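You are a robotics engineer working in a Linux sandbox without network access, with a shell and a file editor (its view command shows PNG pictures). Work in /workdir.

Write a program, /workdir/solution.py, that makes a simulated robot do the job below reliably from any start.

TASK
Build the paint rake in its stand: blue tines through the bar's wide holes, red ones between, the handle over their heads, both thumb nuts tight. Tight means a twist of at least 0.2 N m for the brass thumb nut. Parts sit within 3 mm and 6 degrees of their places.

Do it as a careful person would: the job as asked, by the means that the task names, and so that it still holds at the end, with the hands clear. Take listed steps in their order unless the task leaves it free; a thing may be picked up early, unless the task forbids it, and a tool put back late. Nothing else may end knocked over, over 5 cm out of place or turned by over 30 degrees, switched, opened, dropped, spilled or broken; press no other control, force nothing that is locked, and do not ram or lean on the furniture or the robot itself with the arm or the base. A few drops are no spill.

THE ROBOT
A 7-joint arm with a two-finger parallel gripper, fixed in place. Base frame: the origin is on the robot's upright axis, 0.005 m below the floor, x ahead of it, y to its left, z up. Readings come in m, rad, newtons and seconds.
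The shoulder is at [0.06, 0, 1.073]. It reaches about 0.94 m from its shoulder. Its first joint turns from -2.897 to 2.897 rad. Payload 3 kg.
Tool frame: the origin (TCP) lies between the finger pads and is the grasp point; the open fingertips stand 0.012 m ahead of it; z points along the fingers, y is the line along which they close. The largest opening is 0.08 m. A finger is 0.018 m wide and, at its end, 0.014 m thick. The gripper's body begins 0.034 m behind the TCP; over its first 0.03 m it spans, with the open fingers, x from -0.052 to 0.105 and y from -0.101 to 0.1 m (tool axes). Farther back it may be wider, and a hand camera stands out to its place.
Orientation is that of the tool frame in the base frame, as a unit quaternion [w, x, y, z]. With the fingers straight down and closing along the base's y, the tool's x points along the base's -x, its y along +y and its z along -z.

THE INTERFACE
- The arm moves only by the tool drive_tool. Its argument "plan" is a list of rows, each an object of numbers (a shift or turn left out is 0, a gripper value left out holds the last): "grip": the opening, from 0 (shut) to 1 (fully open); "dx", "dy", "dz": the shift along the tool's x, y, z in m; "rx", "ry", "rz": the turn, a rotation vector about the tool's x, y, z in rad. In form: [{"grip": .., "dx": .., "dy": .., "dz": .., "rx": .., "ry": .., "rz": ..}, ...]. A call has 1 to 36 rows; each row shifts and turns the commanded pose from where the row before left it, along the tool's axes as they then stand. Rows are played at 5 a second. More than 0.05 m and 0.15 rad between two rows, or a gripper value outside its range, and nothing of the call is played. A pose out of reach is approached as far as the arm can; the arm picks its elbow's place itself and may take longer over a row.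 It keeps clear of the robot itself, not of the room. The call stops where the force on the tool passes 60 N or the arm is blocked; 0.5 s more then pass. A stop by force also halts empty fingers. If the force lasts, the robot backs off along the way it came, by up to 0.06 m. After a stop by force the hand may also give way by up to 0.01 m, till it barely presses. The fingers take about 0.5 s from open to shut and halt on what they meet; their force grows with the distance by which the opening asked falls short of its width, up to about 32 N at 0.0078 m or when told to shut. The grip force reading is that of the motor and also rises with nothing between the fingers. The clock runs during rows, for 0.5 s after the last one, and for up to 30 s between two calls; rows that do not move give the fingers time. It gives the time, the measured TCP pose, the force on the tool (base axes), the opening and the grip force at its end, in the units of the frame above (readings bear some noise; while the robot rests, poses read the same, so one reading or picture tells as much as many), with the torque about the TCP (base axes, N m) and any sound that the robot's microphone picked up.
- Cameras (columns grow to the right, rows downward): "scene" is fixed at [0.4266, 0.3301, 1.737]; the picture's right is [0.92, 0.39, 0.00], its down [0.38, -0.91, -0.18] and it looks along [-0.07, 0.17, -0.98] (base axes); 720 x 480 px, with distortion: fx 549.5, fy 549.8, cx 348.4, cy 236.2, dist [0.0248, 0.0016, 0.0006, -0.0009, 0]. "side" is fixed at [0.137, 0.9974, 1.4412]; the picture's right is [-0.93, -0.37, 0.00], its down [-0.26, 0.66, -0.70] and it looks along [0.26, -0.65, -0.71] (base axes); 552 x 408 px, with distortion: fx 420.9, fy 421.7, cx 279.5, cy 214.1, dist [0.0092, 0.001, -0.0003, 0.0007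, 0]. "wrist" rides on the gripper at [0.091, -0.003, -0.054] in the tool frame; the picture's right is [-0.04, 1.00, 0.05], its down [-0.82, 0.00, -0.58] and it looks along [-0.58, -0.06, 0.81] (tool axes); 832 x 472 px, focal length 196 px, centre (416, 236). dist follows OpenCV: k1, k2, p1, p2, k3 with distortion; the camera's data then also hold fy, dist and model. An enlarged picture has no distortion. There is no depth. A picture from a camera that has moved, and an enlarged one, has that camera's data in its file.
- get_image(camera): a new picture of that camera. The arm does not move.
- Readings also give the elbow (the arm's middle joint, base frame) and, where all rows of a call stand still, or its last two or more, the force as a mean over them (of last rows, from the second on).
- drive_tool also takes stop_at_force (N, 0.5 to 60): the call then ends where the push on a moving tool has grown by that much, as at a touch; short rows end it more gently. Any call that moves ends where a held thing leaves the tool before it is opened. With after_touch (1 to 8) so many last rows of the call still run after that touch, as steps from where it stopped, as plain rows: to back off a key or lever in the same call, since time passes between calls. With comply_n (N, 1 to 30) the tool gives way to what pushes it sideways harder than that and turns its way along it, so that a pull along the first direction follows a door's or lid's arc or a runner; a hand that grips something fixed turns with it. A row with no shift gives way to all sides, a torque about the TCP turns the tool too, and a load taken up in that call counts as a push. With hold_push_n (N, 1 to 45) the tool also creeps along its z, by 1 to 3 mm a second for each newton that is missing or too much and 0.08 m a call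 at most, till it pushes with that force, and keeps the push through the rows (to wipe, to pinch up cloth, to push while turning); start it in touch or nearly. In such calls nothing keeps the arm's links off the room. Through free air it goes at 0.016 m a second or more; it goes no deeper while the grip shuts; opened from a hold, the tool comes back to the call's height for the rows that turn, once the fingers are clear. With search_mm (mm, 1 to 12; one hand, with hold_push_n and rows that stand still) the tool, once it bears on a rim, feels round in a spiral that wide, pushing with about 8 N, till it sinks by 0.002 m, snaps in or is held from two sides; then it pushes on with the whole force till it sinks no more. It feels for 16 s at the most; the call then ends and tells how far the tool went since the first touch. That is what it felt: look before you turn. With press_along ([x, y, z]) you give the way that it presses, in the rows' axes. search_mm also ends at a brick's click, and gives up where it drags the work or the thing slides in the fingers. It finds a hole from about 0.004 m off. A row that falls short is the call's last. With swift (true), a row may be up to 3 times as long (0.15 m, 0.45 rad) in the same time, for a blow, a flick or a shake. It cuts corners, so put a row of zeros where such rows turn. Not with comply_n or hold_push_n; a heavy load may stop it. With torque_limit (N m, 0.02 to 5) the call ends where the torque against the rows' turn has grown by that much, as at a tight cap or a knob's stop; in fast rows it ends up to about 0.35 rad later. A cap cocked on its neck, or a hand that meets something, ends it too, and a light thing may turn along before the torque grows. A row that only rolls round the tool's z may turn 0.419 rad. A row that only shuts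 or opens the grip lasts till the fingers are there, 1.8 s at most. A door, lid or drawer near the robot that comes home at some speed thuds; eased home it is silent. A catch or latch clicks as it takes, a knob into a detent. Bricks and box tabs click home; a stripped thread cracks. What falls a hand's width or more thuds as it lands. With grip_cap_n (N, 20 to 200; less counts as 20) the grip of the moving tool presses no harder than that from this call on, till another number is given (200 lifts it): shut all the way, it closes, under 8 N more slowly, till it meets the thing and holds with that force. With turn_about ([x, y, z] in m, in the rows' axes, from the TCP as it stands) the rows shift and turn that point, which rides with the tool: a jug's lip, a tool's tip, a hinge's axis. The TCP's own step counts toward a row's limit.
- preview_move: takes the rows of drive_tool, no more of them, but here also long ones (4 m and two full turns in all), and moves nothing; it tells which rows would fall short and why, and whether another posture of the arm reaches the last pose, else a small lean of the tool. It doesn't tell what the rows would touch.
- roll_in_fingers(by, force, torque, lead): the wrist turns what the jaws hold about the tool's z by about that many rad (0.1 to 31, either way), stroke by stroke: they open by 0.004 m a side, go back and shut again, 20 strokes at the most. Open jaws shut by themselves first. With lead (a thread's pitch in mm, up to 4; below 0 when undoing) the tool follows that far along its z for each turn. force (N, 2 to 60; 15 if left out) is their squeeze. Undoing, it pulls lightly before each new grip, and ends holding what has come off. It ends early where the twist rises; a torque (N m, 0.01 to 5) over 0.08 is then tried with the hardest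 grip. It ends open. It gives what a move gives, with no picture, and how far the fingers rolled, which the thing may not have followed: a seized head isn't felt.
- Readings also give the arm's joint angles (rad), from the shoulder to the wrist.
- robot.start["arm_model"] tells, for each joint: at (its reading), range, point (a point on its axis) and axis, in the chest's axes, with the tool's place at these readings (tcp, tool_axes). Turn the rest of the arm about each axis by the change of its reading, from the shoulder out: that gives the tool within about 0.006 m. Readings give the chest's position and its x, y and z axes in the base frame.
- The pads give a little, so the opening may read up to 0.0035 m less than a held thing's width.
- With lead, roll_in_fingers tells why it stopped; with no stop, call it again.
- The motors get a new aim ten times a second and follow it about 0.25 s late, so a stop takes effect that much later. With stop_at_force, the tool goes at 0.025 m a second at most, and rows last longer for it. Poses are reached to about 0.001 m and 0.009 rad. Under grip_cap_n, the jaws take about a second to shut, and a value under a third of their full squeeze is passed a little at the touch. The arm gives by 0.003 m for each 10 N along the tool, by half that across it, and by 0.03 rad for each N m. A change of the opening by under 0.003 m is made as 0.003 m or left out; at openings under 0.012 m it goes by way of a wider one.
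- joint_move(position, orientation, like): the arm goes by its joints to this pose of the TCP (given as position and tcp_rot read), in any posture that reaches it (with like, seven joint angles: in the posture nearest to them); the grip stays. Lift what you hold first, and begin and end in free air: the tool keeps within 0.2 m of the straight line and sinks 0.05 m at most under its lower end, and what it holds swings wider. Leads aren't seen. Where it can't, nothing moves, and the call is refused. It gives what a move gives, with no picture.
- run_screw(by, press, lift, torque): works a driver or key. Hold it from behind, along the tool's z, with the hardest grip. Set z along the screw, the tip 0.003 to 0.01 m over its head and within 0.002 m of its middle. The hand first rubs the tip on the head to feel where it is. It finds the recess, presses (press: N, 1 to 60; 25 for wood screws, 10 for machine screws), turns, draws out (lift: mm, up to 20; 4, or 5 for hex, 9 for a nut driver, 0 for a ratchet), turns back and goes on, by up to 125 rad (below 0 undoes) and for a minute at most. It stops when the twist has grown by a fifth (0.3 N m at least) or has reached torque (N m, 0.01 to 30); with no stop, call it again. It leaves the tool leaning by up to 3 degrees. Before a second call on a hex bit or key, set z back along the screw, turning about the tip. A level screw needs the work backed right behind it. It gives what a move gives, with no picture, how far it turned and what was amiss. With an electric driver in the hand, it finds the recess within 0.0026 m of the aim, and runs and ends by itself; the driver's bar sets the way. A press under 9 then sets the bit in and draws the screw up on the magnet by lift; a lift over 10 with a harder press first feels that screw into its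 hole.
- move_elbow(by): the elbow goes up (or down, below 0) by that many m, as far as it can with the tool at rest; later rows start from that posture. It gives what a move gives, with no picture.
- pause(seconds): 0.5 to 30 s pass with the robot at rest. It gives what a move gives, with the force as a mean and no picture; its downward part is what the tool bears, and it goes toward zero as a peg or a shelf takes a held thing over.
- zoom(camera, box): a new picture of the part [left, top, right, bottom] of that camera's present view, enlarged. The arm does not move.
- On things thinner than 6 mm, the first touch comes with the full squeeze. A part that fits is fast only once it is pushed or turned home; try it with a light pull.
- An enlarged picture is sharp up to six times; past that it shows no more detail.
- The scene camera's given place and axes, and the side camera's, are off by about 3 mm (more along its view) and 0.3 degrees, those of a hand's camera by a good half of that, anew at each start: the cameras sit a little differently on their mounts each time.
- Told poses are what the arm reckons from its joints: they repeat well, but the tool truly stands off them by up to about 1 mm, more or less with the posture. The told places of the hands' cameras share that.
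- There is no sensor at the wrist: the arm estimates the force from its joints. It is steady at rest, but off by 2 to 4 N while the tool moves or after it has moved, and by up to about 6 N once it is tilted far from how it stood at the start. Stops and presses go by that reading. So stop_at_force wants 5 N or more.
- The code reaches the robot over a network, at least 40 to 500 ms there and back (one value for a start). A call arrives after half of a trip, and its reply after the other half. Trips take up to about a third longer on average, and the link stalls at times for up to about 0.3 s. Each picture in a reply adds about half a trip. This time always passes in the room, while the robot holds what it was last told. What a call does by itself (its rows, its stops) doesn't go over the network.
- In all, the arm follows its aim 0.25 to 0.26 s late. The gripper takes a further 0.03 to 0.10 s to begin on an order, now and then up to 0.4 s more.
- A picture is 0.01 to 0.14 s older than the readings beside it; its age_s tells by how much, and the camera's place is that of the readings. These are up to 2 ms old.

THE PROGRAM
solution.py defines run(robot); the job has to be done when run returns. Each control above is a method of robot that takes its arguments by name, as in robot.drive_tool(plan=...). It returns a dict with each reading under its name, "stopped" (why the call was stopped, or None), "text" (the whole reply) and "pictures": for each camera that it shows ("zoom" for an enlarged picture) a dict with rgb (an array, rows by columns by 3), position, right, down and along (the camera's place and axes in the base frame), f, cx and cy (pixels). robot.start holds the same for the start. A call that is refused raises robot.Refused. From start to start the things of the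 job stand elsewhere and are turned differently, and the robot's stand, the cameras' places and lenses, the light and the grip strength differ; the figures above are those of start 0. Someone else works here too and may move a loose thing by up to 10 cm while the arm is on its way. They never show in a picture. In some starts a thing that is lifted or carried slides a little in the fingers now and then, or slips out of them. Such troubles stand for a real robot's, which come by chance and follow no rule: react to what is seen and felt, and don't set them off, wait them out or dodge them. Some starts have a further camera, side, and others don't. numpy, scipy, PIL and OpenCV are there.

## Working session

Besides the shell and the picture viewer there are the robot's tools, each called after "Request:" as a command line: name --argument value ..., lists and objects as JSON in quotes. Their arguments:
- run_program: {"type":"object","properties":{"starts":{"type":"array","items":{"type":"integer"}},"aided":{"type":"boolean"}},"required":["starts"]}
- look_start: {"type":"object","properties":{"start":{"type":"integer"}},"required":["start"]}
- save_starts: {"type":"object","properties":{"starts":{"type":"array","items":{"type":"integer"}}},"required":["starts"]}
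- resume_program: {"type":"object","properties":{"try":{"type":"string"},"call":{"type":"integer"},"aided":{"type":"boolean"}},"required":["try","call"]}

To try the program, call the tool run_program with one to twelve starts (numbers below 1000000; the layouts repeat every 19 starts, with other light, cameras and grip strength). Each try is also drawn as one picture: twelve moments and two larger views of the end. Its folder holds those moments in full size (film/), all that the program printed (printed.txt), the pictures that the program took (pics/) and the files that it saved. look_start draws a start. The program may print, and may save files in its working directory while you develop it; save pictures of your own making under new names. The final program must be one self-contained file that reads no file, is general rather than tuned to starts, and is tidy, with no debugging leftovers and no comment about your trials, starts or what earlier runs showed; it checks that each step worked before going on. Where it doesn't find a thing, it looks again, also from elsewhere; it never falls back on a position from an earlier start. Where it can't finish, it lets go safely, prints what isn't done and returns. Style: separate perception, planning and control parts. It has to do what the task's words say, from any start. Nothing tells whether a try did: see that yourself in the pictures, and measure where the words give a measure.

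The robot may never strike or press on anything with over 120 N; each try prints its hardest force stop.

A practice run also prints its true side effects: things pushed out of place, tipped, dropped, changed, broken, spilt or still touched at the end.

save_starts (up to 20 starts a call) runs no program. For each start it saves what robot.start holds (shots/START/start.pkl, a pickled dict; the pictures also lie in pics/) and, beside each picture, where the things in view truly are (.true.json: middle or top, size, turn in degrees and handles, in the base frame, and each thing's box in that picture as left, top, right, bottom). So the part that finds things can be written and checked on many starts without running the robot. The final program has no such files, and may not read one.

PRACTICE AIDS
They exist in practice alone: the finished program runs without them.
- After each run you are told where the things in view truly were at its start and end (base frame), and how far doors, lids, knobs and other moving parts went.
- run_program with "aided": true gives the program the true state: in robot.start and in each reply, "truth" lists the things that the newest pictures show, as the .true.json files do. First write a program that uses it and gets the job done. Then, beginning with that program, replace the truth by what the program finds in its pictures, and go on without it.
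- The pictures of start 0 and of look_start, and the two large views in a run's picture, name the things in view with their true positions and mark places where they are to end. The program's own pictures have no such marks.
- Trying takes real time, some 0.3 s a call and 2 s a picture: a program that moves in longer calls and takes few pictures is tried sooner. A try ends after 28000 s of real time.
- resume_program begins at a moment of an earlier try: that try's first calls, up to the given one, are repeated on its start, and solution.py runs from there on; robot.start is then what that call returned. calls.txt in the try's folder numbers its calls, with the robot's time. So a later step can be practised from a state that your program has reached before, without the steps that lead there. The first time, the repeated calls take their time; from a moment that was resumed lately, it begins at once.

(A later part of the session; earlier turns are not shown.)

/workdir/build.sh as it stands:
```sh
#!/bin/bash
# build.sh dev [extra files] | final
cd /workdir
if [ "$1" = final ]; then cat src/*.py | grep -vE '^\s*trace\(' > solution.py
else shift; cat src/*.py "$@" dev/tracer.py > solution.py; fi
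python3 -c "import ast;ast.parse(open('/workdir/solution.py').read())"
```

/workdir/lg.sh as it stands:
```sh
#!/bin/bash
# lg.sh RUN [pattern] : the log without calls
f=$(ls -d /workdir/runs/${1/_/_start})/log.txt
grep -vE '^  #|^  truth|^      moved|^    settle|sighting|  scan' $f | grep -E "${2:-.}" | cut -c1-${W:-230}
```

Request:
run_program --starts '[161,158,168,169,170,171,172,173,174,175,176,177]'

```text
start 161: the program ran to its end; ended at 674 s after 442 calls; force stops 0; side effects: none; picture: runs/051_start161/film.png
truly, at the start (base frame, m): grey rake stand middle [0.376, 0.548, 0.789], turned 129.0 degrees; rake bar middle [0.214, 0.505, 0.781], turned -30.0 degrees; broad blue tine middle [0.139, 0.71, 0.791], turned -39.0 degrees; fine red tine middle [0.113, 0.745, 0.791], turned 41.0 degrees; fine red tine middle [0.165, 0.674, 0.791], turned -84.0 degrees; fine red tine middle [0.178, 0.738, 0.791], turned 155.0 degrees; fine red tine middle [0.204, 0.703, 0.791], turned -61.0 degrees; broad blue tine middle [0.152, 0.774, 0.791], turned 83.0 degrees; rake handle middle [0.591, 0.282, 0.777], turned -21.0 degrees; brass thumb nut middle [0.567, 0.419, 0.764], turned 64.0 degrees; brass thumb nut middle [0.624, 0.385, 0.764], turned 12.0 degrees
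truly, at the end (base frame, m): grey rake stand middle [0.375, 0.548, 0.789], turned 129.0 degrees; rake bar middle [0.376, 0.548, 0.836], turned -52.0 degrees; broad blue tine middle [0.328, 0.608, 0.81], turned -80.0 degrees; fine red tine middle [0.386, 0.536, 0.81], turned -10.0 degrees; fine red tine middle [0.347, 0.583, 0.81], turned -130.0 degrees; fine red tine middle [0.405, 0.511, 0.81], turned 158.0 degrees; fine red tine middle [0.366, 0.56, 0.81], turned -31.0 degrees; broad blue tine middle [0.423, 0.488, 0.81], turned 83.0 degrees; rake handle middle [0.377, 0.548, 0.858], turned -52.0 degrees; brass thumb nut middle [0.444, 0.461, 0.852], turned -44.0 degrees; brass thumb nut middle [0.307, 0.634, 0.853], turned -135.0 degrees; white-tipped stir stick middle [0.55, 0.65, 0.83], turned 146.0 degrees; white paint cup middle [0.566, 0.639, 0.809], turned -54.0 degrees; rubber dabber middle [0.378, 0.761, 0.798], turned -41.0 degrees; plastic paint spreader middle [0.43, 0.832, 0.764], turned -39.0 degrees; tine block middle [0.159, 0.724, 0.782], turned -54.0 degrees
The nuts held twists of 0.71 and 0.34 N m.
The rake is built and both nuts are tight.

start 158: the program ran to its end; ended at 660 s after 444 calls; force stops 0; side effects: none; picture: runs/051_start158/film.png
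truly, at the start (base frame, m): grey rake stand middle [0.484, 0.583, 0.853], turned -35.0 degrees; rake bar middle [0.393, 0.496, 0.844], turned -48.0 degrees; broad blue tine middle [0.247, 0.664, 0.855], turned 100.0 degrees; fine red tine middle [0.225, 0.699, 0.855], turned -11.0 degrees; fine red tine middle [0.269, 0.63, 0.855], turned 125.0 degrees; fine red tine middle [0.285, 0.688, 0.855], turned -31.0 degrees; fine red tine middle [0.307, 0.654, 0.855], turned 56.0 degrees; broad blue tine middle [0.263, 0.723, 0.855], turned 122.0 degrees; rake handle middle [0.632, 0.295, 0.839], turned -46.0 degrees; brass thumb nut middle [0.671, 0.483, 0.825], turned -155.0 degrees; brass thumb nut middle [0.595, 0.409, 0.825], turned 134.0 degrees
truly, at the end (base frame, m): grey rake stand middle [0.484, 0.583, 0.853], turned -35.0 degrees; rake bar middle [0.484, 0.583, 0.905], turned -35.0 degrees; broad blue tine middle [0.426, 0.624, 0.876], turned 159.0 degrees; fine red tine middle [0.496, 0.574, 0.876], turned -63.0 degrees; fine red tine middle [0.45, 0.608, 0.876], turned 66.0 degrees; fine red tine middle [0.52, 0.558, 0.876], turned -22.0 degrees; fine red tine middle [0.473, 0.591, 0.876], turned 56.0 degrees; broad blue tine middle [0.543, 0.541, 0.876], turned 133.0 degrees; rake handle middle [0.484, 0.584, 0.929], turned -36.0 degrees; brass thumb nut middle [0.568, 0.523, 0.923], turned -153.0 degrees; brass thumb nut middle [0.401, 0.642, 0.924], turned 38.0 degrees; rubber dabber middle [0.568, 0.748, 0.862], turned -21.0 degrees; white-tipped stir stick middle [0.701, 0.645, 0.884], turned 125.0 degrees; teaspoon middle [0.459, 0.781, 0.829], turned -17.0 degrees; white paint cup middle [0.711, 0.63, 0.864], turned -75.0 degrees; fork middle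 [0.489, 0.809, 0.832], turned -21.0 degrees
The nuts held twists of 0.82 and 0.40 N m.
The rake is built and both nuts are tight.

start 168: the program ran to its end; ended at 757 s after 499 calls; force stops 0; side effects: none; picture: runs/051_start168/film.png
truly, at the start (base frame, m): grey rake stand middle [0.594, 0.247, 0.817], turned -66.0 degrees; rake bar middle [0.485, 0.236, 0.809], turned -63.0 degrees; broad blue tine middle [0.458, 0.507, 0.819], turned -70.0 degrees; fine red tine middle [0.432, 0.538, 0.819], turned 46.0 degrees; fine red tine middle [0.485, 0.475, 0.819], turned 20.0 degrees; fine red tine middle [0.493, 0.536, 0.819], turned -177.0 degrees; fine red tine middle [0.52, 0.504, 0.819], turned -43.0 degrees; broad blue tine middle [0.466, 0.567, 0.819], turned 139.0 degrees; rake handle middle [0.648, 0.008, 0.805], turned -55.0 degrees; brass thumb nut middle [0.74, 0.114, 0.792], turned -24.0 degrees; brass thumb nut middle [0.712, 0.212, 0.792], turned -66.0 degrees
truly, at the end (base frame, m): grey rake stand middle [0.594, 0.247, 0.817], turned -66.0 degrees; rake bar middle [0.594, 0.247, 0.864], turned -66.0 degrees; broad blue tine middle [0.565, 0.313, 0.838], turned -52.0 degrees; fine red tine middle [0.588, 0.26, 0.838], turned 85.0 degrees; fine red tine middle [0.577, 0.286, 0.838], turned 58.0 degrees; fine red tine middle [0.612, 0.208, 0.838], turned -177.0 degrees; fine red tine middle [0.601, 0.234, 0.838], turned -43.0 degrees; broad blue tine middle [0.624, 0.181, 0.838], turned 146.0 degrees; rake handle middle [0.595, 0.247, 0.886], turned -66.0 degrees; brass thumb nut middle [0.636, 0.152, 0.881], turned -57.0 degrees; brass thumb nut middle [0.553, 0.341, 0.882], turned -118.0 degrees; white-tipped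 stir stick middle [0.833, 0.349, 0.852], turned 97.0 degrees; white paint cup middle [0.835, 0.332, 0.832], turned -103.0 degrees; rubber dabber middle [0.716, 0.478, 0.829], turned -42.0 degrees; tine block middle [0.476, 0.521, 0.81], turned -50.0 degrees; teaspoon middle [0.612, 0.562, 0.796], turned -38.0 degrees
The nuts held twists of 0.38 and 0.34 N m.
The rake is built and both nuts are tight.

start 169: the program ran to its end; ended at 675 s after 439 calls; force stops 0; side effects: none; picture: runs/051_start169/film.png
truly, at the start (base frame, m): grey rake stand middle [0.572, 0.514, 0.829], turned -36.0 degrees; rake bar middle [0.39, 0.499, 0.821], turned -43.0 degrees; broad blue tine middle [0.344, 0.657, 0.831], turned 156.0 degrees; fine red tine middle [0.32, 0.69, 0.831], turned -171.0 degrees; fine red tine middle [0.369, 0.623, 0.831], turned -139.0 degrees; fine red tine middle [0.381, 0.683, 0.831], turned 129.0 degrees; fine red tine middle [0.405, 0.65, 0.831], turned -137.0 degrees; broad blue tine middle [0.357, 0.717, 0.831], turned -30.0 degrees; rake handle middle [0.69, 0.227, 0.817], turned -30.0 degrees; brass thumb nut middle [0.733, 0.381, 0.803], turned 108.0 degrees; brass thumb nut middle [0.686, 0.354, 0.803], turned -67.0 degrees; tine block middle [0.363, 0.67, 0.822], turned -54.0 degrees
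truly, at the end (base frame, m): grey rake stand middle [0.572, 0.514, 0.829], turned -36.0 degrees; rake bar middle [0.572, 0.513, 0.877], turned -37.0 degrees; broad blue tine middle [0.514, 0.557, 0.85], turned 133.0 degrees; fine red tine middle [0.584, 0.505, 0.85], turned 131.0 degrees; fine red tine middle [0.538, 0.54, 0.85], turned -179.0 degrees; fine red tine middle [0.607, 0.488, 0.85], turned 132.0 degrees; fine red tine middle [0.561, 0.522, 0.85], turned -111.0 degrees; broad blue tine middle [0.631, 0.47, 0.85], turned -18.0 degrees; rake handle middle [0.572, 0.514, 0.899], turned -37.0 degrees; brass thumb nut middle [0.656, 0.451, 0.894], turned 113.0 degrees; brass thumb nut middle [0.489, 0.575, 0.895], turned 134.0 degrees; white-tipped stir stick middle [0.719, 0.559, 0.865], turned 157.0 degrees; white paint cup middle [0.736, 0.552, 0.844], turned -43.0 degrees; rubber dabber middle [0.573, 0.661, 0.836], turned -49.0 degrees; plastic paint spreader middle [0.64, 0.728, 0.804], turned -47.0 degrees; tall clear cup middle [0.827, 0.629, 0.855], turned -99.0 degrees
The nuts held twists of 0.49 and 0.41 N m.
The rake is built and both nuts are tight.

start 170: the program ran to its end; ended at 768 s after 472 calls; force stops 0; side effects: none; picture: runs/051_start170/film.png
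truly, at the start (base frame, m): grey rake stand middle [0.365, 0.473, 0.798], turned -36.0 degrees; rake bar middle [0.318, 0.381, 0.79], turned -46.0 degrees; broad blue tine middle [0.243, 0.619, 0.8], turned -85.0 degrees; fine red tine middle [0.218, 0.645, 0.8], turned -34.0 degrees; fine red tine middle [0.267, 0.594, 0.8], turned 19.0 degrees; fine red tine middle [0.271, 0.646, 0.8], turned 16.0 degrees; fine red tine middle [0.295, 0.621, 0.8], turned -158.0 degrees; broad blue tine middle [0.246, 0.672, 0.8], turned -100.0 degrees; rake handle middle [0.508, 0.209, 0.785], turned -49.0 degrees; brass thumb nut middle [0.512, 0.318, 0.772], turned -101.0 degrees; brass thumb nut middle [0.538, 0.403, 0.772], turned -49.0 degrees; tine block middle [0.257, 0.633, 0.791], turned -46.0 degrees; teaspoon middle [0.363, 0.728, 0.775], turned -44.0 degrees
truly, at the end (base frame, m): grey rake stand middle [0.366, 0.473, 0.798], turned -36.0 degrees; rake bar middle [0.366, 0.472, 0.847], turned -36.0 degrees; broad blue tine middle [0.316, 0.508, 0.82], turned -116.0 degrees; fine red tine middle [0.357, 0.479, 0.82], turned -93.0 degrees; fine red tine middle [0.337, 0.493, 0.82], turned 107.0 degrees; fine red tine middle [0.396, 0.45, 0.82], turned 8.0 degrees; fine red tine middle [0.377, 0.465, 0.82], turned -161.0 degrees; broad blue tine middle [0.416, 0.436, 0.82], turned -107.0 degrees; rake handle middle [0.367, 0.472, 0.869], turned -36.0 degrees; brass thumb nut middle [0.438, 0.421, 0.864], turned -82.0 degrees; brass thumb nut middle [0.295, 0.524, 0.865], turned 129.0 degrees; white-tipped stir stick middle [0.587, 0.516, 0.832], turned 161.0 degrees; rubber dabber middle [0.451, 0.643, 0.803], turned -48.0 degrees; tine block middle [0.258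, 0.633, 0.791], turned -44.0 degrees; white paint cup middle [0.604, 0.51, 0.812], turned -39.0 degrees; teaspoon middle [0.363, 0.728, 0.775], turned -44.0 degrees
The nuts held twists of 0.55 and 0.56 N m.
The rake is built and both nuts are tight.

start 171: the program ran to its end; ended at 679 s after 445 calls; force stops 0; side effects: none; picture: runs/051_start171/film.png
truly, at the start (base frame, m): grey rake stand middle [0.459, 0.591, 0.756], turned -28.0 degrees; rake bar middle [0.61, 0.336, 0.748], turned 145.0 degrees; broad blue tine middle [0.248, 0.681, 0.757], turned -91.0 degrees; fine red tine middle [0.223, 0.708, 0.757], turned 120.0 degrees; fine red tine middle [0.272, 0.655, 0.757], turned -164.0 degrees; fine red tine middle [0.277, 0.708, 0.757], turned 4.0 degrees; fine red tine middle [0.301, 0.682, 0.757], turned 27.0 degrees; broad blue tine middle [0.252, 0.735, 0.757], turned 152.0 degrees; rake handle middle [0.342, 0.478, 0.745], turned -34.0 degrees; brass thumb nut middle [0.67, 0.47, 0.733], turned -23.0 degrees; brass thumb nut middle [0.619, 0.545, 0.733], turned 6.0 degrees; tine block middle [0.262, 0.695, 0.749], turned -47.0 degrees
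truly, at the end (base frame, m): grey rake stand middle [0.459, 0.591, 0.756], turned -28.0 degrees; rake bar middle [0.46, 0.59, 0.799], turned 152.0 degrees; broad blue tine middle [0.404, 0.62, 0.775], turned -83.0 degrees; fine red tine middle [0.471, 0.584, 0.775], turned 50.0 degrees; fine red tine middle [0.426, 0.608, 0.775], turned 141.0 degrees; fine red tine middle [0.493, 0.572, 0.775], turned 32.0 degrees; fine red tine middle [0.449, 0.596, 0.775], turned 55.0 degrees; broad blue tine middle [0.515, 0.56, 0.775], turned 142.0 degrees; rake handle middle [0.46, 0.59, 0.819], turned -28.0 degrees; brass thumb nut middle [0.38, 0.633, 0.814], turned 62.0 degrees; brass thumb nut middle [0.539, 0.548, 0.814], turned 84.0 degrees; white-tipped stir stick middle [0.687, 0.638, 0.792], turned 179.0 degrees; rubber dabber middle [0.527, 0.783, 0.764], turned 2.0 degrees; teaspoon middle [0.401, 0.77, 0.736], turned 6.0 degrees; tall clear cup middle [0.649, 0.755, 0.775], turned -80.0 degrees; white paint cup middle [0.704, 0.637, 0.772], turned -21.0 degrees
The nuts held twists of 0.49 and 0.43 N m.
The rake is built and both nuts are tight.

start 172: the program ran to its end; ended at 669 s after 455 calls; force stops 0; side effects: none; picture: runs/051_start172/film.png
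truly, at the start (base frame, m): grey rake stand middle [0.571, 0.33, 0.855], turned -63.0 degrees; rake bar middle [0.452, 0.329, 0.847], turned -58.0 degrees; broad blue tine middle [0.395, 0.508, 0.857], turned -4.0 degrees; fine red tine middle [0.371, 0.54, 0.857], turned -50.0 degrees; fine red tine middle [0.42, 0.477, 0.857], turned -81.0 degrees; fine red tine middle [0.43, 0.535, 0.857], turned -133.0 degrees; fine red tine middle [0.455, 0.504, 0.857], turned 88.0 degrees; broad blue tine middle [0.405, 0.567, 0.857], turned 116.0 degrees; rake handle middle [0.608, 0.064, 0.843], turned -62.0 degrees; brass thumb nut middle [0.73, 0.175, 0.831], turned -38.0 degrees; brass thumb nut middle [0.66, 0.08, 0.831], turned -85.0 degrees
truly, at the end (base frame, m): grey rake stand middle [0.571, 0.33, 0.855], turned -63.0 degrees; rake bar middle [0.571, 0.331, 0.9], turned -63.0 degrees; broad blue tine middle [0.539, 0.393, 0.875], turned 23.0 degrees; fine red tine middle [0.565, 0.343, 0.875], turned -1.0 degrees; fine red tine middle [0.552, 0.368, 0.875], turned -142.0 degrees; fine red tine middle [0.59, 0.293, 0.875], turned -134.0 degrees; fine red tine middle [0.577, 0.319, 0.875], turned 98.0 degrees; broad blue tine middle [0.603, 0.268, 0.875], turned 117.0 degrees; rake handle middle [0.572, 0.331, 0.921], turned -63.0 degrees; brass thumb nut middle [0.526, 0.42, 0.917], turned 64.0 degrees; brass thumb nut middle [0.616, 0.241, 0.916], turned 122.0 degrees; rubber dabber middle [0.671, 0.503, 0.87], turned -64.0 degrees; white-tipped stir stick middle [0.841, 0.332, 0.889], turned 82.0 degrees; white paint cup middle [0.838, 0.315, 0.87], turned -118.0 degrees; tine block middle [0.413, 0.522, 0.848], turned -52.0 degrees; plastic paint spreader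 middle [0.745, 0.546, 0.833], turned -62.0 degrees
The nuts held twists of 0.45 and 0.40 N m.
The rake is built and both nuts are tight.

start 173: the program ran to its end; ended at 706 s after 448 calls; force stops 0; side effects: none; picture: runs/051_start173/film.png
truly, at the start (base frame, m): grey rake stand middle [0.388, 0.603, 0.749], turned -34.0 degrees; rake bar middle [0.343, 0.526, 0.742], turned -33.0 degrees; broad blue tine middle [0.181, 0.726, 0.751], turned -104.0 degrees; fine red tine middle [0.145, 0.734, 0.751], turned 125.0 degrees; fine red tine middle [0.218, 0.719, 0.751], turned 169.0 degrees; fine red tine middle [0.189, 0.766, 0.751], turned -108.0 degrees; fine red tine middle [0.226, 0.759, 0.751], turned 77.0 degrees; broad blue tine middle [0.153, 0.773, 0.751], turned -86.0 degrees; rake handle middle [0.57, 0.372, 0.738], turned -29.0 degrees; brass thumb nut middle [0.644, 0.558, 0.727], turned 21.0 degrees; brass thumb nut middle [0.6, 0.433, 0.727], turned 29.0 degrees; tine block middle [0.185, 0.746, 0.743], turned -11.0 degrees
truly, at the end (base frame, m): grey rake stand middle [0.388, 0.604, 0.749], turned -34.0 degrees; rake bar middle [0.387, 0.604, 0.791], turned -35.0 degrees; broad blue tine middle [0.335, 0.641, 0.768], turned -88.0 degrees; fine red tine middle [0.376, 0.612, 0.768], turned 176.0 degrees; fine red tine middle [0.356, 0.626, 0.768], turned -153.0 degrees; fine red tine middle [0.419, 0.582, 0.768], turned -115.0 degrees; fine red tine middle [0.398, 0.597, 0.768], turned 67.0 degrees; broad blue tine middle [0.44, 0.567, 0.768], turned -86.0 degrees; rake handle middle [0.388, 0.604, 0.811], turned -35.0 degrees; brass thumb nut middle [0.311, 0.657, 0.807], turned 157.0 degrees;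 brass thumb nut middle [0.463, 0.552, 0.806], turned -8.0 degrees; white-tipped stir stick middle [0.56, 0.661, 0.786], turned 152.0 degrees; white paint cup middle [0.576, 0.653, 0.767], turned -48.0 degrees; rubber dabber middle [0.415, 0.818, 0.76], turned -29.0 degrees; tall clear cup middle [0.585, 0.807, 0.771], turned -88.0 degrees; tine block middle [0.185, 0.747, 0.743], turned -11.0 degrees
the second nut: the part does not lie as it was seen
The nuts held twists of 0.62 and 0.38 N m.
The rake is built and both nuts are tight.

start 174: the program ran to its end; ended at 633 s after 439 calls; force stops 0; side effects: none; picture: runs/051_start174/film.png
truly, at the start (base frame, m): grey rake stand middle [0.464, 0.527, 0.826], turned -31.0 degrees; rake bar middle [0.346, 0.417, 0.818], turned -44.0 degrees; broad blue tine middle [0.232, 0.655, 0.828], turned -36.0 degrees; fine red tine middle [0.202, 0.687, 0.828], turned -45.0 degrees; fine red tine middle [0.262, 0.623, 0.828], turned 105.0 degrees; fine red tine middle [0.267, 0.688, 0.828], turned -20.0 degrees; fine red tine middle [0.297, 0.656, 0.828], turned -6.0 degrees; broad blue tine middle [0.237, 0.72, 0.828], turned 168.0 degrees; rake handle middle [0.639, 0.188, 0.814], turned -35.0 degrees; brass thumb nut middle [0.642, 0.331, 0.8], turned -102.0 degrees; brass thumb nut middle [0.672, 0.262, 0.8], turned 69.0 degrees; tine block middle [0.25, 0.672, 0.819], turned -47.0 degrees; rubber dabber middle [0.462, 0.694, 0.832], turned -65.0 degrees
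truly, at the end (base frame, m): grey rake stand middle [0.464, 0.527, 0.826], turned -31.0 degrees; rake bar middle [0.464, 0.527, 0.876], turned -32.0 degrees; broad blue tine middle [0.399, 0.567, 0.848], turned -66.0 degrees; fine red tine middle [0.478, 0.518, 0.848], turned -87.0 degrees; fine red tine middle [0.426, 0.551, 0.848], turned 66.0 degrees; fine red tine middle [0.504, 0.502, 0.848], turned -21.0 degrees; fine red tine middle [0.452, 0.535, 0.848], turned -20.0 degrees; broad blue tine middle [0.53, 0.486, 0.848], turned -174.0 degrees; rake handle middle [0.465, 0.527, 0.899], turned -32.0 degrees; brass thumb nut middle [0.558, 0.469, 0.894], turned -89.0 degrees; brass thumb nut middle [0.371, 0.584, 0.894], turned -105.0 degrees; white-tipped stir stick middle [0.652, 0.556, 0.866], turned 157.0 degrees; rubber dabber middle [0.462, 0.694, 0.832], turned -65.0 degrees; white paint cup middle [0.67, 0.549, 0.845], turned -43.0 degrees; plastic paint spreader middle [0.548, 0.74, 0.8], turned -63.0 degrees; tall clear cup middle [0.695, 0.699, 0.85], turned -25.0 degrees
The nuts held twists of 0.73 and 0.49 N m.
The rake is built and both nuts are tight.

start 175: the program ran to its end; ended at 687 s after 462 calls; force stops 0; side effects: none; picture: runs/051_start175/film.png
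truly, at the start (base frame, m): grey rake stand middle [0.38, 0.692, 0.774], turned -32.0 degrees; rake bar middle [0.303, 0.555, 0.767], turned -31.0 degrees; broad blue tine middle [0.145, 0.715, 0.776], turned 72.0 degrees; fine red tine middle [0.117, 0.741, 0.776], turned 106.0 degrees; fine red tine middle [0.174, 0.69, 0.776], turned 47.0 degrees; fine red tine middle [0.173, 0.747, 0.776], turned -151.0 degrees; fine red tine middle [0.202, 0.721, 0.776], turned -151.0 degrees; broad blue tine middle [0.145, 0.772, 0.776], turned 82.0 degrees; rake handle middle [0.573, 0.405, 0.763], turned -37.0 degrees; brass thumb nut middle [0.543, 0.609, 0.75], turned -33.0 degrees; brass thumb nut middle [0.62, 0.516, 0.75], turned -53.0 degrees
truly, at the end (base frame, m): grey rake stand middle [0.38, 0.692, 0.774], turned -32.0 degrees; rake bar middle [0.381, 0.691, 0.821], turned -32.0 degrees; broad blue tine middle [0.324, 0.727, 0.795], turned 49.0 degrees; fine red tine middle [0.392, 0.684, 0.795], turned 54.0 degrees; fine red tine middle [0.347, 0.713, 0.795], turned -17.0 degrees; fine red tine middle [0.415, 0.67, 0.795], turned -151.0 degrees; fine red tine middle [0.37, 0.699, 0.795], turned -152.0 degrees; broad blue tine middle [0.438, 0.655, 0.795], turned 83.0 degrees; rake handle middle [0.382, 0.692, 0.843], turned -33.0 degrees; brass thumb nut middle [0.3, 0.743, 0.838], turned 137.0 degrees; brass thumb nut middle [0.462, 0.64, 0.837], turned 85.0 degrees; rubber dabber middle [0.434, 0.888, 0.785], turned 5.0 degrees; white-tipped stir stick middle [0.617, 0.727, 0.804], turned 172.0 degrees; teaspoon middle [0.316, 0.869, 0.753], turned 9.0 degrees; fork middle [0.331, 0.905, 0.755], turned 5.0 degrees; white paint cup middle [0.633, 0.724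, 0.786], turned -28.0 degrees
the handle: the part does not lie as it was seen
The nuts held twists of 0.36 and 0.37 N m.
The rake is built and both nuts are tight.

start 176: the program ran to its end; ended at 662 s after 437 calls; force stops 0; side effects: none; picture: runs/051_start176/film.png
truly, at the start (base frame, m): grey rake stand middle [0.48, 0.446, 0.887], turned -40.0 degrees; rake bar middle [0.311, 0.455, 0.878], turned -36.0 degrees; broad blue tine middle [0.31, 0.618, 0.889], turned -84.0 degrees; fine red tine middle [0.277, 0.639, 0.889], turned -28.0 degrees; fine red tine middle [0.343, 0.597, 0.889], turned -67.0 degrees; fine red tine middle [0.333, 0.654, 0.889], turned 125.0 degrees; fine red tine middle [0.366, 0.633, 0.889], turned -167.0 degrees; broad blue tine middle [0.3, 0.675, 0.889], turned 71.0 degrees; rake handle middle [0.541, 0.295, 0.874], turned -37.0 degrees; brass thumb nut middle [0.678, 0.351, 0.86], turned -25.0 degrees; brass thumb nut middle [0.619, 0.328, 0.86], turned 3.0 degrees
truly, at the end (base frame, m): grey rake stand middle [0.493, 0.456, 0.887], turned -50.0 degrees; rake bar middle [0.492, 0.457, 0.937], turned -51.0 degrees; broad blue tine middle [0.449, 0.51, 0.909], turned -63.0 degrees; fine red tine middle [0.484, 0.467, 0.909], turned 24.0 degrees; fine red tine middle [0.466, 0.489, 0.909], turned -22.0 degrees; fine red tine middle [0.519, 0.426, 0.909], turned 118.0 degrees; fine red tine middle [0.501, 0.447, 0.909], turned -176.0 degrees; broad blue tine middle [0.536, 0.405, 0.909], turned 56.0 degrees; rake handle middle [0.493, 0.458, 0.961], turned -51.0 degrees; brass thumb nut middle [0.431, 0.532, 0.956], turned -3.0 degrees; brass thumb nut middle [0.554, 0.382, 0.956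], turned -87.0 degrees; white-tipped stir stick middle [0.666, 0.546, 0.919], turned 111.0 degrees; white paint cup middle [0.672, 0.53, 0.899], turned -88.0 degrees; rubber dabber middle [0.515, 0.654, 0.902], turned -65.0 degrees; plastic paint spreader middle [0.591, 0.696, 0.861], turned -63.0 degrees; tine block middle [0.321, 0.635, 0.879], turned -33.0 degrees
The nuts held twists of 0.40 and 0.41 N m.
The rake is built and both nuts are tight.

start 177: the program ran to its end; ended at 651 s after 439 calls; force stops 0; side effects: none; picture: runs/051_start177/film.png
truly, at the start (base frame, m): grey rake stand middle [0.484, 0.583, 0.853], turned -35.0 degrees; rake bar middle [0.392, 0.496, 0.844], turned -48.0 degrees; broad blue tine middle [0.247, 0.665, 0.855], turned 100.0 degrees; fine red tine middle [0.225, 0.699, 0.855], turned -11.0 degrees; fine red tine middle [0.268, 0.63, 0.855], turned 125.0 degrees; fine red tine middle [0.285, 0.689, 0.855], turned -31.0 degrees; fine red tine middle [0.307, 0.654, 0.855], turned 56.0 degrees; broad blue tine middle [0.263, 0.723, 0.855], turned 122.0 degrees; rake handle middle [0.632, 0.295, 0.839], turned -46.0 degrees; brass thumb nut middle [0.671, 0.483, 0.825], turned -155.0 degrees; brass thumb nut middle [0.595, 0.41, 0.825], turned 134.0 degrees; tine block middle [0.266, 0.677, 0.845], turned -58.0 degrees
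truly, at the end (base frame, m): grey rake stand middle [0.486, 0.588, 0.853], turned -38.0 degrees; rake bar middle [0.485, 0.588, 0.905], turned -38.0 degrees; broad blue tine middle [0.429, 0.633, 0.876], turned 77.0 degrees; fine red tine middle [0.496, 0.579, 0.876], turned -46.0 degrees; fine red tine middle [0.452, 0.615, 0.876], turned 64.0 degrees; fine red tine middle [0.519, 0.562, 0.876], turned -26.0 degrees; fine red tine middle [0.474, 0.597, 0.876], turned 52.0 degrees; broad blue tine middle [0.542, 0.544, 0.876], turned 119.0 degrees; rake handle middle [0.486, 0.589, 0.929], turned -39.0 degrees; brass thumb nut middle [0.405, 0.652, 0.924], turned 20.0 degrees; brass thumb nut middle [0.566, 0.525, 0.923], turned -162.0 degrees; rubber dabber middle [0.568, 0.748, 0.862], turned -21.0 degrees; white-tipped stir stick middle [0.701, 0.645, 0.884], turned 125.0 degrees; teaspoon middle [0.459, 0.781, 0.829], turned -17.0 degrees; white paint cup middle [0.711, 0.631, 0.864], turned -75.0 degrees; fork middle [0.489, 0.809, 0.832], turned -21.0 degrees
The nuts held twists of 0.65 and 0.34 N m.
The rake is built and both nuts are tight.
```

```bash
cd /workdir && ./lg.sh 051_176 | awk '/STEP the second nut/{f=1} f' | grep -E "STEP|track stand|wind|tightened|stroke|off centre" | cut -c1-250; ./lg.sh 051_177 | awk '/STEP tightening/{f=1} f' | grep -E "STEP|track stand|wind|tightened|stroke|off centre" | cut -c1-250
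```

```text
STEP the second nut at call 228 real 393 cpu 14
    stroke 1.50
    stroke 4.60
    stroke 4.60
    stroke 4.60
    stroke 4.42
    stroke 4.60
    stroke 4.60
    stroke 4.60
    stroke 2.28
STEP tightening the nuts at call 290 real 558 cpu 17
  track stand [pic 59 rec 74] <stand [480.29 445.43 852.22] yaw 139.83 tilt 0.0 sup 0.72>
    stroke 4.60
    stroke 3.93
  track stand [pic 62 rec 78] <stand [480.42 445.28 852.32] yaw 139.78 tilt 0.0 sup 0.74>
    wind -0.03 [-0.04 -0.16 -0.12 -0.09 -0.12 -0.15 -0.11 -0.07 -0.11 -0.11 -0.16 -0.1  -0.01 -0.09  0.06] 0.01
    wind -0.06 [0.05 0.19 0.22 0.31 0.32] 0.32
    wind -0.08 [0.32 0.35 0.43] 0.42
tightened -100 [0.   0.01 0.32 0.42] <nut [555.86 381.79 948.28] yaw 139.67 tilt 0.0 sup 0.96>
  track stand [pic 67 rec 84] <stand [481.04 444.93 851.04] yaw 139.17 tilt 0.0 sup 0.26>
  track stand [pic 73 rec 92] <stand [489.43 453.36 852.11] yaw 133.21 tilt 0.0 sup 0.75>
    wind -0.04 [0.09 0.06 0.14 0.16 0.14 0.18 0.17 0.32 0.06 0.32 0.13 0.28 0.27 0.36 0.29] 0.34
tightened 100 [0.   0.34] <nut [422.24 524.61 949.03] yaw 133.24 tilt 0.0 sup 0.93>
  track stand [pic 76 rec 96] <stand [489.52 453.27 852.58] yaw 133.09 tilt 0.0 sup 0.73>
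    wind -0.11 [0.35 0.35] 0.40
tightened -100 [0.  0.4] <nut [555.55 381.71 948.77] yaw 132.84 tilt 0.0 sup 0.94>
  track stand [pic 79 rec 100] <stand [488.4  454.53 852.47] yaw 132.87 tilt 0.0 sup 0.35>
  track stand [pic 83 rec 107] <stand [493.42 456.59 852.39] yaw 130.01 tilt 0.0 sup 0.72>
    wind -0.07 [0.46] 0.41
tightened 100 [0.   0.41] <nut [431.47 531.42 948.83] yaw 129.75 tilt 0.0 sup 0.96>
STEP the last check at call 433 real 797 cpu 25
  track stand [pic 86 rec 111] <stand [493.23 456.94 852.22] yaw 129.74 tilt 0.0 sup 0.71>
off centre [ 0.46 -0.28 -0.  ]
STEP tightening the nuts at call 307 real 588 cpu 16
  track stand [pic 59 rec 73] <stand [482.5  584.92 817.57] yaw 144.89 tilt 0.0 sup 0.70>
    stroke 4.60
    stroke 4.60
    stroke 1.01
  track stand [pic 62 rec 77] <stand [482.1  584.49 817.66] yaw 144.68 tilt 0.0 sup 0.68>
    wind 0.02 [-0.21  0.03 -0.13 -0.04 -0.07 -0.11 -0.02  0.04  0.17  0.11  0.15  0.34  0.39  0.41  0.54] 0.40
tightened -100 [0.  0.4] <nut [565.51 524.84 915.15] yaw 144.53 tilt 0.0 sup 0.94>
  track stand [pic 65 rec 81] <stand [482.26 584.15 817.24] yaw 144.71 tilt 0.0 sup 0.68>
    wind 0.04 [0.18 0.2  0.15 0.1  0.22 0.15 0.42 0.35 0.29 0.35] 0.30
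    wind 0.02 [0.25 0.42 0.33 0.44 0.42] 0.37
tightened 100 [0.   0.3  0.37] <nut [398.39 644.31 916.66] yaw 144.40 tilt 0.0 sup 0.94>
  track stand [pic 69 rec 86] <stand [482.5  584.6  817.96] yaw 144.58 tilt 0.0 sup 0.70>
    wind -0.06 [0.71] 0.65
tightened -100 [0.   0.65] <nut [565.47 525.52 916.05] yaw 144.32 tilt 0.0 sup 0.95>
  track stand [pic 72 rec 90] <stand [483.34 587.54 818.23] yaw 143.13 tilt 0.0 sup 0.48>
  track stand [pic 78 rec 99] <stand [484.82 588.64 817.73] yaw 142.37 tilt 0.0 sup 0.70>
    wind 0.01 [0.33 0.42 0.29 0.41] 0.34
tightened 100 [0.   0.34] <nut [404.51 651.21 916.27] yaw 142.09 tilt 0.0 sup 0.94>
STEP the last check at call 435 real 784 cpu 22
  track stand [pic 81 rec 103] <stand [485.43 588.68 817.38] yaw 142.02 tilt 0.0 sup 0.72>
off centre [ 0.85 -0.38 -0.  ]
```

View /workdir/runs/051_start176/film.png

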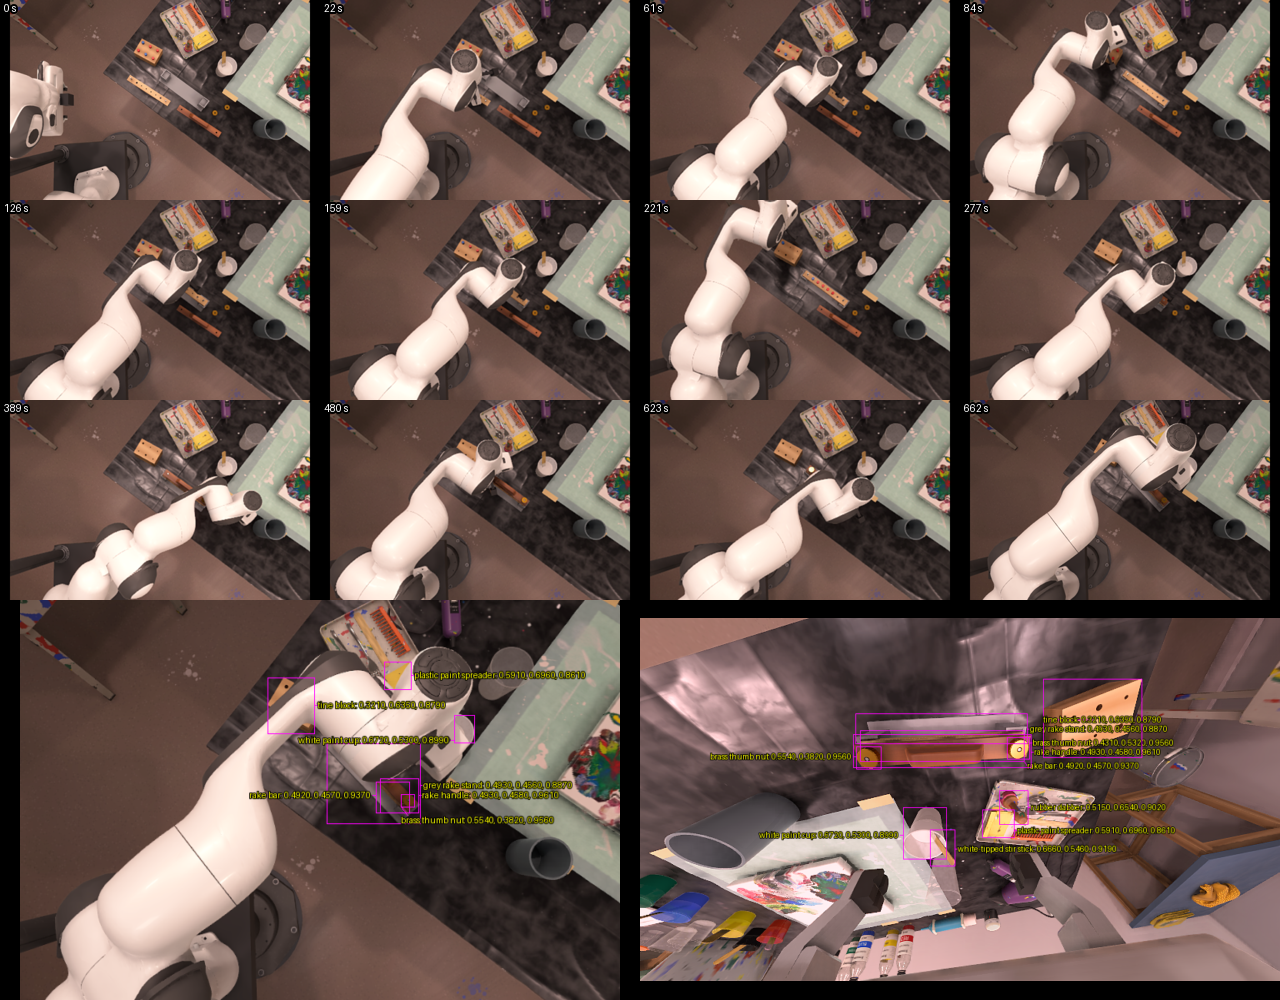

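```bash
cd /workdir && ./build.sh final && python3 dev/undef.py; awk 'length>120' solution.py; grep -nE "trace|open\(|pickle|truth|_LIMIT|sleep" solution.py; wc -l solution.py; sed -n 1,40p solution.py; cp solution.py dev/final_052.py
```

```text
1118:        return length(tool.p - other.p) < 20 and np.trace(tool.R.T @ other.R) > 1 + 2 * np.cos(0.5)
2186 solution.py
"""Builds the paint rake in its stand: bar, six tines, handle, two thumb nuts.

Perception fits solid models of the parts to the pictures, planning turns the
parts' poses into poses of the tool, and control moves the arm and checks every
step by sight and by touch.  All lengths in this file are millimetres; the class
Robot converts them.
"""
from contextlib import suppress
from dataclasses import dataclass, field, replace
from functools import partial
from itertools import chain, product

import cv2
import numpy as np
from scipy.fft import fft2, ifft2
from scipy.ndimage import gaussian_filter1d
from scipy.spatial import KDTree
from scipy.spatial.transform import Rotation

# =============================================================================
# Geometry
# =============================================================================

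X, Y, Z = np.eye(3)


def turn(vector):
    """Rotation matrix of a rotation vector."""
    return cv2.Rodrigues(np.asarray(vector, float))[0]


def turn_vector(matrix):
    return Rotation.from_matrix(matrix).as_rotvec()


def unit(v):
    return v / np.maximum(np.linalg.norm(v, axis=-1, keepdims=True), 1e-12)


def length(v):
```

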